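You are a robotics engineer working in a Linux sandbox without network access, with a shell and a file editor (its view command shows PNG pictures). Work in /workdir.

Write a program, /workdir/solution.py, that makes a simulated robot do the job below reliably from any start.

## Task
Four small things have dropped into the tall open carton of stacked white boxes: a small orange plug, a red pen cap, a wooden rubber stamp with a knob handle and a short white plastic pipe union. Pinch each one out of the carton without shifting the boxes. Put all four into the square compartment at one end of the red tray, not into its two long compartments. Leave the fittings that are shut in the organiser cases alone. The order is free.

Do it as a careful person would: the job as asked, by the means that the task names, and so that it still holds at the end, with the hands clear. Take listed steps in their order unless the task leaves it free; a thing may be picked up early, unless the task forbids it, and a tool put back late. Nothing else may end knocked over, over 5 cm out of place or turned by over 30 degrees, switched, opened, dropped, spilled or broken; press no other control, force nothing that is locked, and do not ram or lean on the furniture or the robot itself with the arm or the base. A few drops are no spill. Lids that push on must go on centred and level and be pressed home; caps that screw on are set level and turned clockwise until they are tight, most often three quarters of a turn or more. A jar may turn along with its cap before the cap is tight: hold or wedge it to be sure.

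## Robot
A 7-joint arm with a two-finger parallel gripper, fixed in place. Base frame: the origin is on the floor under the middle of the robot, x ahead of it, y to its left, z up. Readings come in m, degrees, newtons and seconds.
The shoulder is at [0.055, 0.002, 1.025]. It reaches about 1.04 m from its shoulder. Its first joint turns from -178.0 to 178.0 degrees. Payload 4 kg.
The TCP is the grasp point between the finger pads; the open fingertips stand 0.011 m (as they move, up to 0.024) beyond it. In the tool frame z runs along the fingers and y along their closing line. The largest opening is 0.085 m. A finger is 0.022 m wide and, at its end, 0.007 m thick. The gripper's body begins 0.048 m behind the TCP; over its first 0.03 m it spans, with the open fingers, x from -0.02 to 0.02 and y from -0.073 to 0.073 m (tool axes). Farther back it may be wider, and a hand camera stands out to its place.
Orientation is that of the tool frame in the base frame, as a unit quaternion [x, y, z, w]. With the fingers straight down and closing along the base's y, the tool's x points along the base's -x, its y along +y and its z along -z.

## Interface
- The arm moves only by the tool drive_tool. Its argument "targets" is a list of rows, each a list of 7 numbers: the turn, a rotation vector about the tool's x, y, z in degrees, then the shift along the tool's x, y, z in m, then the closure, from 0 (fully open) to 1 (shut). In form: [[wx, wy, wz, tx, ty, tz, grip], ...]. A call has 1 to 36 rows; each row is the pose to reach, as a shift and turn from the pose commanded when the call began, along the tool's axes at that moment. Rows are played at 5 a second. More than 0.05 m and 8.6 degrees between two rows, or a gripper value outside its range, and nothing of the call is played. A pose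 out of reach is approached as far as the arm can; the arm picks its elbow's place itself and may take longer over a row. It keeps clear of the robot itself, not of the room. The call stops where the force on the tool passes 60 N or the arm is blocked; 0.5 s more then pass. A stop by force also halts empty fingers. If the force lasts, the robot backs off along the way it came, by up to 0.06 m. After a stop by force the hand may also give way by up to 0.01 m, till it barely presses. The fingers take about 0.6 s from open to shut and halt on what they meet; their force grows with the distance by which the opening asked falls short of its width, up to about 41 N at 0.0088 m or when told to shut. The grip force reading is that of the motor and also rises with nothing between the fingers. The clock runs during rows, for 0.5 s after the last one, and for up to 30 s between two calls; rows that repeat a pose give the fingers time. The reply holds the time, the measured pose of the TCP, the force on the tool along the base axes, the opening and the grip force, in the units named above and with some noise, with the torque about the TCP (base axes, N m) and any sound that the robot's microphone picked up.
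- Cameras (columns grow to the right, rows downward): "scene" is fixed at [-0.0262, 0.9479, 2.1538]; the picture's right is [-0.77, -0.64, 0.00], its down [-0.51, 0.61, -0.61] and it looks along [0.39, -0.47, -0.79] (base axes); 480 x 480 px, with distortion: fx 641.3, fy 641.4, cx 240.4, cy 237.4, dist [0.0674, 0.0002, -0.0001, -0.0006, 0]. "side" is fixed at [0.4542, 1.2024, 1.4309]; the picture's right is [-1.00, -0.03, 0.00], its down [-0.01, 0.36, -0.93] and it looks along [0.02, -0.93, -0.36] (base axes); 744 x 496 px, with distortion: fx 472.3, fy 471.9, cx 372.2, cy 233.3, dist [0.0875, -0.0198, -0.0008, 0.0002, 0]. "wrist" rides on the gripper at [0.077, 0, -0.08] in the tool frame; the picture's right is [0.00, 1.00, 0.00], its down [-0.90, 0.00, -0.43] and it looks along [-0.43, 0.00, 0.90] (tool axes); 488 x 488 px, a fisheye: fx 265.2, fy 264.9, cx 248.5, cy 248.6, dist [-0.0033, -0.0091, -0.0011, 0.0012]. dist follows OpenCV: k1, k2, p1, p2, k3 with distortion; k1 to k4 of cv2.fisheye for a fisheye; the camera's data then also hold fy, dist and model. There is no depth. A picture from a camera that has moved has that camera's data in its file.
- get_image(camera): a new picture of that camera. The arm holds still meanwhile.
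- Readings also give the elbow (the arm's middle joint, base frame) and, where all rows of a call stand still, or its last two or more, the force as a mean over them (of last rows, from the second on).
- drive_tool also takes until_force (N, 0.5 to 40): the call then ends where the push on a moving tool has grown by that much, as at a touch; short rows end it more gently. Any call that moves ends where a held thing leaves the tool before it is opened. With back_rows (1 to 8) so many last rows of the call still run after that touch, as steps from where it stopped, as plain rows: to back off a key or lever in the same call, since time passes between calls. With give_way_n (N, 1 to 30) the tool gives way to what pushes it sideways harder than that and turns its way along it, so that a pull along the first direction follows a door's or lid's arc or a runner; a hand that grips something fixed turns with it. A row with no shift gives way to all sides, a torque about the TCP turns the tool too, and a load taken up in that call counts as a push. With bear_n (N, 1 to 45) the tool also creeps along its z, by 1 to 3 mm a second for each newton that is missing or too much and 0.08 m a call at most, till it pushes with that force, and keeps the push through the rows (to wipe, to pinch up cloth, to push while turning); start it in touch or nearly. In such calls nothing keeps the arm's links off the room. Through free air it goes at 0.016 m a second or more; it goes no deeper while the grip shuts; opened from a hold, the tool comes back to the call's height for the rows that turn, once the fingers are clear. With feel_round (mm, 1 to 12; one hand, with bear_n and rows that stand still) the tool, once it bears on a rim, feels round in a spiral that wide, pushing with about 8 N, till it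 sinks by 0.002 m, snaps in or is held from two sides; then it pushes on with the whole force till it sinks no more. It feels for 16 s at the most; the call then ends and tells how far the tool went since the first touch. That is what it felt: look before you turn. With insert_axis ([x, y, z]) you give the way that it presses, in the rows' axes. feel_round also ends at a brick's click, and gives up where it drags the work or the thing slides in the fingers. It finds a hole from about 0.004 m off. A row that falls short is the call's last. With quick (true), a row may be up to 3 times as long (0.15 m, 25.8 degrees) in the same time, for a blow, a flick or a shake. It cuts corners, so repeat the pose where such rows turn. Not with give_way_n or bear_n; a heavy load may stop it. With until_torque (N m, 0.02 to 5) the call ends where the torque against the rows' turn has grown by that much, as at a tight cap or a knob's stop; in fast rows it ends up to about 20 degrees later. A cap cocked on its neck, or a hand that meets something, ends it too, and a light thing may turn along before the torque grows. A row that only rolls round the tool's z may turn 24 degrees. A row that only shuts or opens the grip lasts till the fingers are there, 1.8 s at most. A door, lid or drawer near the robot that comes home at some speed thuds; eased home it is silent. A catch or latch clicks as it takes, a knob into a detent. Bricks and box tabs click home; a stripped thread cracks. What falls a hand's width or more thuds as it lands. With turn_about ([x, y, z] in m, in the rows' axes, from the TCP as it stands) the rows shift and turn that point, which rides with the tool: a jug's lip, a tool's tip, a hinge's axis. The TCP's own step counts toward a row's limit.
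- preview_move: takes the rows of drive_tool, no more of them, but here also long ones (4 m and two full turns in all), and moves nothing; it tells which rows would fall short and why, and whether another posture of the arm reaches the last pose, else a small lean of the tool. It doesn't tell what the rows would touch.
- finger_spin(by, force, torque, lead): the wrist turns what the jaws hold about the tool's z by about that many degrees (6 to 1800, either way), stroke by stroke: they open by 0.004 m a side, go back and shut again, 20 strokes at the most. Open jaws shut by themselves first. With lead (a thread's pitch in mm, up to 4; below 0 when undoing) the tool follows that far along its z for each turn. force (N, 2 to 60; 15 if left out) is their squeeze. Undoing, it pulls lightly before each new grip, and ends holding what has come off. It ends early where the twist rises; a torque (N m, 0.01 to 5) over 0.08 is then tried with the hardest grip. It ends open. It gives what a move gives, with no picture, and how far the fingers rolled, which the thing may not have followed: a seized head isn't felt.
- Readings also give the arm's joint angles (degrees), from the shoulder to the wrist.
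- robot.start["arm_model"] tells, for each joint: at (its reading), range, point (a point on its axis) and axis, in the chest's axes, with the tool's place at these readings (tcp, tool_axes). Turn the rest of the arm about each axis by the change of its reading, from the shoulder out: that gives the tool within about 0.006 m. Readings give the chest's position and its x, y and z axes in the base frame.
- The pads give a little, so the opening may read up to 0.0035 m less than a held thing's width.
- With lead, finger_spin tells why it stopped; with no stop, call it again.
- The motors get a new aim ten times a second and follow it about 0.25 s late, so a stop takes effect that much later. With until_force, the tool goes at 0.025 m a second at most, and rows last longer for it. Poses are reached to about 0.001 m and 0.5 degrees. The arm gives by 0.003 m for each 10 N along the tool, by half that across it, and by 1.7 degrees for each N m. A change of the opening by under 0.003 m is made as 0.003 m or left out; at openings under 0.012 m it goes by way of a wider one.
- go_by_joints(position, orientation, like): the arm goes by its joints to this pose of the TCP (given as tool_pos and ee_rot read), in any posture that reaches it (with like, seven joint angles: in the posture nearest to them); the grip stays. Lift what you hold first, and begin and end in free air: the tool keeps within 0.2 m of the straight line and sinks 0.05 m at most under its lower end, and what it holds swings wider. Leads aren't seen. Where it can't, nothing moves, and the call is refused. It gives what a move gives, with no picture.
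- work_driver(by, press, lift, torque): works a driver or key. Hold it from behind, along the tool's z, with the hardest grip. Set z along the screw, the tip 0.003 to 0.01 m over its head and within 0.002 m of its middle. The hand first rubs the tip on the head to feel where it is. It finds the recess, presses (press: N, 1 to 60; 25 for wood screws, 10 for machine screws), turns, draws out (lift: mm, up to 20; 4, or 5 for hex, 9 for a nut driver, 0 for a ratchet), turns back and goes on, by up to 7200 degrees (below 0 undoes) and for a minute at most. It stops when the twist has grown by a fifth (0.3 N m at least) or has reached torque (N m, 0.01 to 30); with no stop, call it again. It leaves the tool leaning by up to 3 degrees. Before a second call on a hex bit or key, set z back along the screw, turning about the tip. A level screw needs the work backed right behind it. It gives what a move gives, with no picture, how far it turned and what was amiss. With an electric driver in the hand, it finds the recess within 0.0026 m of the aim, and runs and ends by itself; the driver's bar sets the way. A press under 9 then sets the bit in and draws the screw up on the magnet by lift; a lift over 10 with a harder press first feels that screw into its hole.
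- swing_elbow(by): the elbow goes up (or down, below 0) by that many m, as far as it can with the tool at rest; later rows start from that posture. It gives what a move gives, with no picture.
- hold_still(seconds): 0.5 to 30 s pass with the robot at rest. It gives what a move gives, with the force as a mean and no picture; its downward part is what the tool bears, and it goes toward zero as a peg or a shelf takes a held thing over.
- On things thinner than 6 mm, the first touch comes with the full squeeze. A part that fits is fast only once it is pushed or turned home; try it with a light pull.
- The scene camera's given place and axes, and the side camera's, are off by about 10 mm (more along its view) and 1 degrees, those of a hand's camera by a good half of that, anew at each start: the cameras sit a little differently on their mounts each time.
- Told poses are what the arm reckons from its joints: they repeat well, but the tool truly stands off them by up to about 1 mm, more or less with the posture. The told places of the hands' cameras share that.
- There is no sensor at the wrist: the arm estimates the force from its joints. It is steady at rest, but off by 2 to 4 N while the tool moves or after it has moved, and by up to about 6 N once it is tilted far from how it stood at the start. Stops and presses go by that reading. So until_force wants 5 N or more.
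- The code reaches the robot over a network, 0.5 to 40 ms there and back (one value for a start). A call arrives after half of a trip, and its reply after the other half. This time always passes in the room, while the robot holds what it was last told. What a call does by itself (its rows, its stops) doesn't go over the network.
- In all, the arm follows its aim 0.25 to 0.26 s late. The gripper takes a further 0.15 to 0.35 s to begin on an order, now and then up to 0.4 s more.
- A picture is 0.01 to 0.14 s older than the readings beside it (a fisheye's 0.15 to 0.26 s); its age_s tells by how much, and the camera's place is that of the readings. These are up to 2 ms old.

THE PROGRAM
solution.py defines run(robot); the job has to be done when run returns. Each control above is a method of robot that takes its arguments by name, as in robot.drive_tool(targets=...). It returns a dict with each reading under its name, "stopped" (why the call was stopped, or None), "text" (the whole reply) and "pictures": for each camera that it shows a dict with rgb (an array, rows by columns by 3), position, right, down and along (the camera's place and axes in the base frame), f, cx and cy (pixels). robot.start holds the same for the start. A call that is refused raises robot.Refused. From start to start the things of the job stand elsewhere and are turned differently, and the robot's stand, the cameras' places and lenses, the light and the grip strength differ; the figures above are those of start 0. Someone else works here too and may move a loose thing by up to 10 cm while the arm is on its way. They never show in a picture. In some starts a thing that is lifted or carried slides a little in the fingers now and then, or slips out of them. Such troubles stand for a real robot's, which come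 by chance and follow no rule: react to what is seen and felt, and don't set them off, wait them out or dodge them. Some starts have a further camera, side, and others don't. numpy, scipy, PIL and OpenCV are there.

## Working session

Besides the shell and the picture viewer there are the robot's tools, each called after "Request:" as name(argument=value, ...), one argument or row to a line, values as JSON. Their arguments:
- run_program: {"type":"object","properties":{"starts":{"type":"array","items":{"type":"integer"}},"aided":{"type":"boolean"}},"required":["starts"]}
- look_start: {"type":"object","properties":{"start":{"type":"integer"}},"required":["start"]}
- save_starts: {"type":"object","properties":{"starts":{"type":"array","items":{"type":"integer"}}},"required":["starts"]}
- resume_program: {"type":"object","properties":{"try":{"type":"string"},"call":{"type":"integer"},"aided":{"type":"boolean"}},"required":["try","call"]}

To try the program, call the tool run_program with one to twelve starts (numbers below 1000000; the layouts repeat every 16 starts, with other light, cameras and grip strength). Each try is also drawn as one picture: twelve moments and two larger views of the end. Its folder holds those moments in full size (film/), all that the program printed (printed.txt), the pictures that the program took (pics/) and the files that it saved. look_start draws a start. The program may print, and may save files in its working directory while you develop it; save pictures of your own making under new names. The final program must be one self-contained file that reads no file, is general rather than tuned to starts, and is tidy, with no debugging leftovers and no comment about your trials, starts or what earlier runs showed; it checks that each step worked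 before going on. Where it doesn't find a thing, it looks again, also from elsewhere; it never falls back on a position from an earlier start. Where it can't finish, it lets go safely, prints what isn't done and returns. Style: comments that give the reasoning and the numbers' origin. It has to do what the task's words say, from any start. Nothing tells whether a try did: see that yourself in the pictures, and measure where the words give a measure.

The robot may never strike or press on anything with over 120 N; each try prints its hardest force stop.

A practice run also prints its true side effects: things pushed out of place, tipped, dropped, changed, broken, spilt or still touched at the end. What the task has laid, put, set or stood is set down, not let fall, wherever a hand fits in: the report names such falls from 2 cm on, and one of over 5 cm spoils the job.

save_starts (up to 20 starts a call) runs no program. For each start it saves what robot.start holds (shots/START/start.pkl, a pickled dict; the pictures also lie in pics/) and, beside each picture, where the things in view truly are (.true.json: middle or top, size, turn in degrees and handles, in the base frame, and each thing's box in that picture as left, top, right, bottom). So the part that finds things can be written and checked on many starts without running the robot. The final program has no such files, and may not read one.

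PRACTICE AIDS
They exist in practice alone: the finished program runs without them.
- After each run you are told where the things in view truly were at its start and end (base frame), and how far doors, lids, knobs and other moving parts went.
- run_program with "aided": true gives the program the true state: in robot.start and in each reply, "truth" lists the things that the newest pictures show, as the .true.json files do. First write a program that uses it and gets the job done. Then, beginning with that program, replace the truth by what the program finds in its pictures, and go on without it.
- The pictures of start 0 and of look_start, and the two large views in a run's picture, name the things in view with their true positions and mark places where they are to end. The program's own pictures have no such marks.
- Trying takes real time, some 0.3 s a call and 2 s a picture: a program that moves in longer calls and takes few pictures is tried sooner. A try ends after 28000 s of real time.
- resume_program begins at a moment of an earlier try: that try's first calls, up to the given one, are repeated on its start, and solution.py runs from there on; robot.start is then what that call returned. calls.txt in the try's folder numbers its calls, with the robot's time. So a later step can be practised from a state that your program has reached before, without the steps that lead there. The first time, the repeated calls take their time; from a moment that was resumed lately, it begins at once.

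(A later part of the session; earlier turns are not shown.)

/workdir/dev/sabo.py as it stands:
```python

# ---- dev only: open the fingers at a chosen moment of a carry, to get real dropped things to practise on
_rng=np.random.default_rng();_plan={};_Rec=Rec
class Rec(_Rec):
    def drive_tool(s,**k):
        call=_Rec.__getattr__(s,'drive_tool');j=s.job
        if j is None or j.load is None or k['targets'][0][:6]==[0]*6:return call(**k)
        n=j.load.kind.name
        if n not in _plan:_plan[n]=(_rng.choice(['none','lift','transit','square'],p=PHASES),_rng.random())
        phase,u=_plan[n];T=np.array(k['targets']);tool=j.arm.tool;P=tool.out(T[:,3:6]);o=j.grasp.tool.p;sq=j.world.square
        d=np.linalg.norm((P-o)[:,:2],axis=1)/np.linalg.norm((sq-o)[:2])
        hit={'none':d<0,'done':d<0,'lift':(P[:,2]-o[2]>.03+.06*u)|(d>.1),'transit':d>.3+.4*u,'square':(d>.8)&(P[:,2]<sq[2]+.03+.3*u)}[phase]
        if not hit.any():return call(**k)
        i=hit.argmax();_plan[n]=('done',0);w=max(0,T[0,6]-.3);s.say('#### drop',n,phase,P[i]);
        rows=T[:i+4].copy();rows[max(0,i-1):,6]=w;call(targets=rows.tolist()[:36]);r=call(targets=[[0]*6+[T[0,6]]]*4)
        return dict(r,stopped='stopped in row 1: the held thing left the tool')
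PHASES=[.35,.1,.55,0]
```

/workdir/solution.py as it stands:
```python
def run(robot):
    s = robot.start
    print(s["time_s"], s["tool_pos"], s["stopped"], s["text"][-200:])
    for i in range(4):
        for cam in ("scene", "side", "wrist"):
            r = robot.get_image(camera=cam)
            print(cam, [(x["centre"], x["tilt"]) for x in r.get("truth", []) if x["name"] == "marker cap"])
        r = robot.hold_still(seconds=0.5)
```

```bash
cd /workdir && ls && wc -l src/*.py && cat dev/build.sh && diff -r src src_025 && echo same; df -h /workdir | tail -1; ls runs | tail -30
```

```text
__pycache__
dev
pics
runs
shots
solution.py
src
src_012
src_013
src_019
src_025
src_before_tidy
start0
   182 src/1_base.py
   224 src/2_arm.py
   207 src/3_world.py
   542 src/4_plan.py
   304 src/5_see.py
   336 src/6_find.py
   480 src/7_job.py
  2275 total
#!/bin/sh
cd /workdir; cat src/[1-9]*.py > solution.py; [ "$1" = final ] || cat dev/tail.py >> solution.py; [ "$1" = sabo ] && cat dev/sabo.py >> solution.py
python -m py_compile solution.py && wc -l solution.py
same
/dev/vda        252G  7.3G   74G   9% /
016_start92
017_start95
018_start38
019_start49
019_start50
019_start51
019_start52
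019_start53
019_start54
019_start55
020_start56
020_start57
020_start58
020_start59
020_start60
020_start61
020_start62
021_start38
022_start38
023_start95
024_start38
025_start100
025_start101
025_start102
025_start96
025_start97
025_start98
025_start99
026_start100
027_start100
```

```bash
cd /workdir && cat src/7_job.py
```

```text
# ------------------------------------------------------------------------------------------------------ the job

# The first views, taken before anything is known: bearing off the tray's, radius, height over the shoulder, lean, roll.
# They stay close to the robot and a hand's width over anything that the arm could reach into from above.
SWEEP = ((0, 0.36, 0.355, 42, 0), (20, 0.35, 0.38, 52, 0), (40, 0.35, 0.355, 44, 30), (12, 0.42, 0.36, 42, 45),
         (-12, 0.42, 0.36, 42, -45), (-40, 0.35, 0.355, 44, -30), (-20, 0.35, 0.38, 52, 0))
SQUEEZE = 0.009         # asking for this much less than a thing's width gives the full grip
LOW = 0.14              # over the bench; what is higher than that shows well in the survey
ROUNDS = 6              # tries for each thing


class Slipped(Trouble):
    """The thing has left the fingers."""


class Missing(Trouble):
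    """A search of the whole bench didn't turn up the thing. That counts as three tries."""


class Bumped(Exception):
    """The arm has met something where the models have free air, so they can't be trusted any further."""


class Job:
    def __init__(self, robot):
        self.robot, self.arm, self.world = robot, Arm(robot), World()
        self.planner = Planner(self.arm, self.world)
        self.mount = level_frame([0, 0, 0])
        self.load = None        # what the fingers hold
        self.grasp = None       # how and where they took it
        self.last_seen = {}     # Kind: where to begin looking for it once it is missing

    # ---------------------------------------------------------------------------------------------- moving

    @property
    def body(self):
        hand = hand_points(round(self.arm.opening, 3))
        return hand if self.load is None else np.vstack([hand, self.load.body])

    def obstacles(self, but=None):
        """What may hide a thing: the world's obstacles, the floors (less their error) and what is in the fingers."""
        held = [solid.within(self.arm.tool @ self.load.held) for solid in self.load.kind.solids] if self.load else []
        return self.world.obstacles(but) + [floor.shrunk(0.004) for floor in self.world.floors()] + held

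    def check_load(self):
        """Empty fingers shut on to the opening asked, 9 mm under the thing's width."""
        if self.load and self.arm.opening < self.load.width - 0.6 * SQUEEZE:
            load, self.load = self.load, None
            self.last_seen[load.kind] = load.kind.middle(self.arm.tool @ load.held)
            raise Slipped(f"the {load.kind.name} slipped")

    def travel(self, poses, **how):
        """Follow poses; False if something stopped the arm."""
        if poses is None:
            raise NoWay("out of the arm's reach")
        return self.arrived(self.arm.travel(poses, **how))

    def arrived(self, whole_way):
        if self.load and "left the tool" in self.arm.halt:
            self.arm.rest(1.0)
        self.check_load()
        return whole_way

    def back_off(self, step):
        self.travel(self.planner.way_out(self.arm.tool, step))

    def crossed(self, whole_way):
        """Check a move through free air, where nothing should touch the arm."""
        halt = self.arm.halt
        if "force" in halt:
            self.arm.retreat()
            raise Bumped(f"the arm was {halt}")
        return self.arrived(whole_way)

    def cross(self, leg, settle):
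        """Follow a leg of a route. Low beside the tray less is known, so there the hand feels its way."""
        points = self.world.tray.into(leg.out(self.body[::5]))
        if (np.abs(points[points[..., 2] < LOW - TRAY_HEIGHT, :2]) < TRAY_HALF).all():
            return self.crossed(self.arm.travel(leg, settle=settle))
        # The force reading is off by up to 6 N as the hand tilts.
        whole_way = self.travel(leg, settle=settle, until_force=10)
        if "force" in self.arm.halt:
            self.arrived(self.arm.retreat())
            raise NoWay("the hand touched something on its way")
        return whole_way

    def swing(self, goal, solids):
        """Go by the joints if that way is clear, and so near the straight line that the arm will keep to it."""
        start, way = self.arm.tool, self.arm.way_by_joints(goal)
        aside = np.linalg.norm(way.p - np.linspace(start.p, goal.p, len(way)), axis=1).max()
        if (aside < 0.15 and way.p[:, 2].min() > min(start.p[2], goal.p[2]) - 0.04
                and self.planner.room_along(way, self.body, solids, 0.03) > 0.024):
            with suppress(self.robot.Refused):
                return self.crossed(self.arm.go_by_joints(goal))
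        return False

    def go(self, goal):
        """Go to a pose in free air by a clear route."""
        arm, solids = self.arm, self.world.obstacles() + self.world.floors()
        for _ in range(4):
            if clearance(solids, stacked([arm.tool]), self.body, 0.01)[0] > 0.001:
                break
            self.travel(self.planner.lift(arm.tool, self.body, 0.02 * UP))
        for _ in range(3):
            if arm.may_drift(goal) and self.swing(goal, solids):
                return
            legs = self.planner.route(arm.tool, goal, self.body, solids)
            if all(self.cross(leg, settle=3 * (leg is legs[-1])) for leg in legs):
                arm.raise_elbow()
                self.check_load()
                return
            # A row has fallen short, as the elbow has drifted. That is set right here, or else a little higher up.
            higher = arm.within_reach(arm.tool.p + np.outer([0, 0.04, 0.08], UP), *arm.lean_and_twist(arm.tool))
            if not any(self.swing(pose, solids) for pose in higher or ()):
                arm.raise_elbow()
        raise NoWay("the arm falls short of its pose")

    def go_off(self, tool, step):
        """Go to a step away from a pose."""
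        way = self.planner.way_out(tool, step)
        if way is None:
            raise NoWay("out of the arm's reach")
        self.go(way[-1])

    # --------------------------------------------------------------------------------------------- looking

    def look(self):
        picture = self.robot.get_image(camera="wrist")["pictures"]["wrist"]
        return View(picture, self.arm.tool, self.arm.opening, self.mount)

    def tour(self, target, count, height, spread):
        """Pictures of a target from several sides; from higher up if there is no room at that height."""
        views, body = [], self.body if self.load else hand_points(FULL_OPENING)
        for higher in (0, 0.07, 0.14):
            for tool in self.planner.vantages(target, count - len(views), height + higher, spread, body):
                with suppress(NoWay):
                    self.go(tool)
                    self.open_hand()
                    views.append(self.look())
            if len(views) >= count:
                break
        return views

    def recalibrate(self, views):
        self.mount, points = calibrate(views)
        for view in views:
            view.remount(self.mount)
        return points

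    def tray_bearing(self):
        """From the scene camera, for a bench about as high as the shoulder. It only has to be good to 15 degrees."""
        picture = self.robot.get_image(camera="scene")["pictures"]["scene"]
        (column, row), area = largest_red_patch(picture["rgb"])
        ray = np.array([column - picture["cx"], row - picture["cy"], picture["f"]]) @ [
            picture["right"], picture["down"], picture["along"]]
        if area < 500 or ray[2] >= 0:
            return 0.0
        drop = self.arm.shoulder[2] - 0.1 - picture["position"][2]
        return self.arm.azimuth(picture["position"] + ray * drop / ray[2])

    def survey(self):
        """Find what stands on the bench, turning further to each side if the first views don't show it."""
        ahead = self.tray_bearing()
        for aside in (0, -30, 30, -70, 70):
            try:
                return self.inspect(self.sweep(ahead + aside * DEG))
            except (Trouble, self.robot.Refused) as trouble:
                print(f"{trouble}; looking from elsewhere")
        raise Trouble("the tray and the carton weren't both found")

    def sweep(self, ahead):
        """Find the tray and the carton roughly, from high up."""
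        arm, world, level, views = self.arm, self.world, self.arm.shoulder[2], []
        # Straight up first, then in toward the robot and leaning, as the arm can't hold the hand high and upright.
        self.crossed(arm.glide(replace(arm.tool, p=np.maximum(arm.tool.p, [-1, -1, level + 0.215])), settle=0))
        twist = np.clip(arm.state["joint angles"][6], -90, 90) * DEG
        self.crossed(arm.glide(arm.polar(arm.azimuth(arm.tool.p), 0.34, level + 0.325, 35 * DEG, twist), settle=0))
        for off, radius, z, lean, roll in SWEEP:
            # So close to the robot the arm may refuse a pose, which is then tried a little further out.
            for further in (0, 0.04, 0.08):
                pose = arm.polar(ahead + off * DEG, radius + further, level + z, lean * DEG, roll * DEG)
                with suppress(self.robot.Refused):
                    self.crossed(arm.go_by_joints(pose))
                    views.append(self.look())
                    break
        self.recalibrate(views)
        world.tray = find_tray(views, level + np.arange(-0.25, 0.1, 0.005))
        world.carton = find_carton(views, world.tray, arm.shoulder)
        return views

    def inspect(self, sweep, again=False):
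        """Measure the carton, what is in it and the tray from close by, before the hand goes anywhere low."""
        world = self.world
        # Till they are measured, the flaps count as well out and the boxes as 9 cm higher than the rim.
        world.flaps, world.fill, world.things = [45 * DEG] * 4, world.carton.p[2], {}
        world.boxes = [block([*np.negative(CARTON_HALF), 0], [*CARTON_HALF, 0.09]).within(world.carton)]
        height = world.carton.p[2] + 0.16
        carton_views = self.tour(world.carton.p, 12, height, 0.28)
        if len(carton_views) < 6:
            raise Trouble("the hand can't get over the carton")
        tray_views = self.tour(world.square, 5, height - 0.05, 0.22)
        views = sweep + carton_views + tray_views
        points = self.recalibrate(views)
        world.tray = find_tray(sweep + tray_views, world.tray.p[2] + np.arange(-0.04, 0.04, 0.004))
        rough, carton = world.carton, find_carton(carton_views, world.tray, self.arm.shoulder)
        world.carton = refine(CARTON_OUTLINE, carton, carton_views, [], UPRIGHT, (2, 1.4, 1))
        if np.linalg.norm(world.carton.p - rough.p) > 0.05 and not again:
            # The sweep showed too little of the rim, so the tour has gone round the wrong place.
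            return self.inspect(sweep, again=True)
        world.flaps = find_flaps(views, world.carton)
        edges = carton_edges(carton_views + sweep, world.carton)
        world.fill, world.boxes = world.carton.p[2] + find_fill(edges), []
        # The things' own edges mustn't count as boxes, so they are found first; the rest may stand on the boxes.
        self.find(KINDS, carton_views, world.carton.p, 0.26)
        world.boxes = find_boxes(edges, carton_views + sweep, world)
        self.find([kind for kind in KINDS if kind not in world.things], carton_views, world.carton.p, 0.26)
        if not world.things:
            raise Trouble("none of the things is in this carton")
        world.clutter = find_clutter(points, world, self.arm.shoulder)

    def find(self, kinds, views, middle, reach):
        for kind in kinds if views else ():
            frame, fit = find_thing(kind, self.world.spots(middle, reach), views, self.obstacles(but=kind))
            if fit > SURE:
                self.world.things[kind] = frame

    def review(self, views, middle, target=None):
        """Check the things near a middle that the views should show; the target is measured anew in any case."""
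        world = self.world
        for kind, before in list(world.things.items()):
            solids, place = self.obstacles(but=kind), kind.middle(before)
            if not views or np.linalg.norm((place - middle)[:2]) > 0.2 or not well_in_view(kind, before, views, solids):
                continue
            frame, fit = settle(kind, before, views, solids)
            if fit < SURE:
                # Either it shows badly, or it has been moved, which is by 10 cm at most.
                other, other_fit = find_thing(kind, world.spots(place, 0.12), views, solids)
                if other_fit > max(SURE, fit + 0.12):
                    frame = other
                elif fit < 0.2:
                    self.lose(kind)
                    continue
            # One view is good to 3 mm, which is no better than what is known of a thing that hasn't moved.
            if kind is target or len(views) > 2 or kind.shift(before, frame) > 0.005:
                world.things[kind] = frame

    def lose(self, kind):
        self.last_seen[kind] = kind.middle(self.world.things.pop(kind))

    def look_round(self, middle, reach):
        """Look at a place from four sides, check what is known there, and find what is missing."""
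        world = self.world
        in_carton = (np.abs(world.carton.into(middle)[:2]) < CARTON_HALF).all()
        rim, height = (world.carton.p[2], 0.14) if in_carton else (world.tray.p[2], 0.18)
        views = self.tour(np.append(middle[:2], rim - 0.02), 4, rim + height, 0.16)
        self.review(views, middle)
        self.find([kind for kind in KINDS if kind not in world.things and not (self.load and self.load.kind is kind)],
                  views, middle, reach)

    def hunt(self, kind):
        """Look for a missing thing: where it was last, then in the tray, in the carton and on the bench round them."""
        world = self.world
        places = [(world.tray.out([[x, 0, 0]])[0], 0.2) for x in (0.1, -0.1)]
        places += [(world.carton.out([[0, y, 0]])[0], 0.2) for y in (-0.1, 0.1)]
        places += [(world.tray.out([[x, y, 0]])[0], 0.25) for x in (0.15, -0.15) for y in (0.2, -0.2)]
        if kind in self.last_seen:
            places.append((self.last_seen[kind], 0.2))
            places.sort(key=lambda place: np.linalg.norm((place[0] - self.last_seen[kind])[:2]) + (place[1] > 0.2))
        for middle, reach in places:
            self.look_round(middle, reach)
            if kind in world.things:
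                return
        raise Missing(f"the {kind.name} wasn't found")

    def review_tray(self, view):
        """The tray is loose too. What stands in it moves with it."""
        world, solids = self.world, self.obstacles()
        solids = [solid for solid in solids if solid.frame.p[2] + solid.half[2] > world.tray.p[2] + 0.002]
        tray, fit = best_fit(TRAY_OUTLINE, [world.tray], [view], solids, ON_FLOOR)
        if fit < TRAY_SURE:
            views = [view] + self.tour(world.tray.p, 3, world.tray.p[2] + 0.25, 0.16)
            tray = find_tray(views, world.tray.p[2:])
        corners = np.c_[grid(*zip(SQUARE_LOW, SQUARE_HIGH)), np.zeros(4)]
        if np.linalg.norm(tray.out(corners) - world.tray.out(corners), axis=1).max() > 0.005:
            for kind, frame in world.things.items():
                if (np.abs(world.tray.into(kind.middle(frame))[:2]) < TRAY_HALF).all():
                    world.things[kind] = tray @ world.tray.inverse @ frame
            world.tray = tray

    # ------------------------------------------------------------------------------------------- handling

    def close_in(self, kind, later):
        """Bring the open fingers round a thing, looking over it and again down there, for it may be moved meanwhile."""
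        arm, planner, things = self.arm, self.planner, self.world.things

        def all_stays(within):
            before = dict(things)
            self.review([self.look()], before[kind].p, kind)
            return all(other in things and other.shift(was, things[other]) < within for other, was in before.items())

        for _ in range(5):
            if kind not in things:
                raise Trouble(f"the {kind.name} has gone from its place")
            hook = kind is PLUG and planner.hook()
            grasp, reserved = (hook, None) if hook else planner.pick(kind, later)
            offset = grasp.tool.p - kind.middle(things[kind])
            if arm.opening > grasp.opening:
                arm.set_fingers(grasp.opening)
            self.go_off(grasp.tool, grasp.away)
            if abs(arm.opening - grasp.opening) > 0.002:
                arm.set_fingers(grasp.opening)
            if not all_stays(0.004):
                continue
            goal = Frame(kind.middle(things[kind]) + offset, grasp.tool.R)
            if hook:
                self.draw_out(replace(hook, tool=goal))
                continue
            # A touch in the last 3 mm is the fingertips' on the floor.
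            self.travel(planner.leg(arm.tool, goal, 0.008), until_force=8)
            if np.linalg.norm(arm.tool.p - goal.p) > 0.003:
                self.back_off(grasp.tool.p + grasp.away - arm.tool.p)
                self.lose(kind)
                raise Trouble(f"the hand was stopped on its way down to the {kind.name}")
            if all_stays(0.005):
                return grasp, reserved
            self.back_off(grasp.away)
        raise Trouble(f"the {kind.name} doesn't stay put")

    def draw_out(self, hook):
        """Seat the fingertips' corner in the plug's bore and draw it along. The next look shows how far it came."""
        if self.lower(hook.tool, hook.away):
            # Going 1.5 mm past the touch presses with some 4 N, which keeps the corner from riding out of its seat.
            pressed = Frame(self.arm.tool.p - 0.0015 * UP, self.arm.tool.R)
            self.arm.glide(pressed, settle=0)
            self.travel(self.planner.way_out(pressed, hook.pull), until_force=12)
            self.world.things[PLUG] = hook.plug
        self.back_off(hook.away)

    def pinch(self, kind, grasp):
        """Shut the fingers, tell from their opening how they hold the thing, and lift it out."""
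        arm, load = self.arm, grasp.load
        as_seen = arm.tool.inverse @ self.world.things[kind]
        self.lose(kind)
        arm.set_fingers(load.width - SQUEEZE)
        # The pads give by up to 3.5 mm, and the cap's clip adds 3 mm.
        if not load.width - 0.5 * SQUEEZE < arm.opening < grasp.span + 0.005:
            arm.set_fingers(grasp.opening)
            self.back_off(grasp.away)
            raise Trouble(f"the fingers didn't shut on the {kind.name}")
        if arm.opening > load.width + 0.005:
            load = replace(load, held=as_seen)
        self.load, self.grasp = load, replace(grasp, tool=arm.tool)
        if not self.travel(self.planner.lift(arm.tool, self.body, grasp.away), settle=0):
            raise Trouble(f"the {kind.name} caught on something")

    def lower(self, place, away=UP):
        """Lower the hand or its load till it touches, at last by 1 mm a row; False if stopped well short of that."""
        arm, near = self.arm, Frame(place.p + 0.012 * unit(away), place.R)
        self.travel(self.planner.leg(arm.tool, near, 0.008), until_force=10, settle=0)
        if arm.tool.p[2] > near.p[2] + 0.003:
            return False
        # The force reading wanders by nearly as much as a touch adds, so an early stop has to come twice to count.
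        for _ in range(2):
            self.arrived(arm.glide(Frame(place.p - 0.01 * UP, place.R), step=0.001, until_force=5, settle=0))
            if arm.tool.p[2] < place.p[2] + 0.004:
                break
        return True

    def release(self, away):
        load, opening = self.load, max(self.load.release, self.arm.opening + 0.008)
        self.load, self.world.things[load.kind] = None, resting(load.kind, self.arm.tool @ load.held)
        self.arm.set_fingers(opening)
        self.back_off(away)

    def deliver(self, reserved):
        """Carry the load over the compartment, see that all is still as it was, and set it down."""
        world, kind, over_rim = self.world, self.load.kind, (TRAY_HEIGHT + 0.02) * UP
        place, blocked = self.planner.set_down(self.load, reserved).tool, np.zeros((0, 3))
        for _ in range(3):
            self.go_off(place, over_rim + 0.03 * UP)
            view, known = self.look(), len(world.things)
            self.review_tray(view)
            self.review([view], world.square)
            if len(world.things) < known:
                self.look_round(world.square, 0.2)
            place = self.planner.set_down(self.load, reserved).tool
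            self.go_off(place, over_rim)
            if self.lower(place):
                self.release(over_rim)
                self.review([self.look()], world.square)
                return
            # What is in the way may be too deep in the shade to be found, so another place is tried in any case.
            reserved = blocked = np.vstack([blocked, place.out(self.load.body)])
            self.back_off(place.p + over_rim - self.arm.tool.p)
            self.look_round(world.square, 0.2)
        raise Trouble(f"the {kind.name} doesn't go down into the compartment")

    def put_back(self):
        """The place that a load came from is known to bear it and to have room for the hand."""
        self.go_off(self.grasp.tool, self.grasp.away)
        self.lower(self.grasp.tool, self.grasp.away)
        self.release(self.grasp.away)

    def transfer(self, kind, later, again):
        if again and kind in self.world.things:
            self.look_round(kind.middle(self.world.things[kind]), 0.2)
        if kind not in self.world.things:
            self.hunt(kind)
        if not self.world.in_square(kind):
            grasp, reserved = self.close_in(kind, later)
            self.pinch(kind, grasp)
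            self.deliver(reserved)

    def recover(self):
        """After a trouble: an empty hand, clear of the tray, and time for what has fallen to come to rest."""
        with suppress(Slipped):
            if self.load:
                self.put_back()
        self.arm.rest(1.5)
        inside = (np.abs(self.world.tray.into(self.arm.tool.p)[:2]) < TRAY_HALF).all()
        if inside and self.arm.tool.p[2] < self.world.tray.p[2] + 0.03:
            self.back_off((self.world.tray.p[2] + 0.05 - self.arm.tool.p[2]) * UP)

    def let_go(self):
        """On giving up: a load goes back where it came from, or failing that gently onto what is under it."""
        with suppress(Trouble, Bumped, self.robot.Refused):
            if self.load:
                self.put_back()
        with suppress(Trouble, self.robot.Refused):
            if self.load:
                height = self.arm.tool.p[2] - self.world.bench
                if not self.travel(self.planner.way_out(self.arm.tool, -height * UP), until_force=6):
                    self.release(0.1 * UP)

    def open_hand(self):
        """Open fingers hide least of a picture."""
        near = clearance(self.world.obstacles(), stacked([self.arm.tool]), hand_points(FULL_OPENING), 0.02)[0] < 0.01
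        if self.load is None and self.arm.opening < FULL_OPENING - 0.005 and not near:
            self.arm.set_fingers(FULL_OPENING)

    def undone(self):
        return [kind for kind in KINDS if not self.world.in_square(kind)]

    def work(self):
        """Each thing gets its turns. The job is done only when a last look says so."""
        self.survey()
        things, tries, checked = self.world.things, dict.fromkeys(KINDS, 0), False
        while True:
            # A missing thing comes first, as it may lie in the way of the others; a stubborn one comes last.
            waiting = sorted((kind for kind in self.undone() if tries[kind] < ROUNDS),
                             key=lambda kind: (tries[kind] // 3, kind in things))
            if not waiting and checked:
                return
            checked = not waiting
            try:
                if waiting:
                    kind, *later = waiting
                    tries[kind] += 1
                    self.transfer(kind, later, tries[kind] > 1)
                else:
                    self.review(self.tour(self.world.square, 3, self.world.tray.p[2] + 0.16, 0.1), self.world.square)
            except (Trouble, self.robot.Refused) as trouble:
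                print(f"{trouble}; looking again")
                self.recover()
                if isinstance(trouble, Missing):
                    tries[kind] += 2


def run(robot):
    job = Job(robot)
    try:
        job.work()
    except Exception as trouble:    # whatever it is, the hand mustn't be left holding a thing
        print(f"Giving up: {trouble}")
        job.let_go()
    left = job.undone()
    print("Not seen in the square compartment: " + ", ".join(kind.name for kind in left) if left
          else "All four things are in the square compartment.")
```

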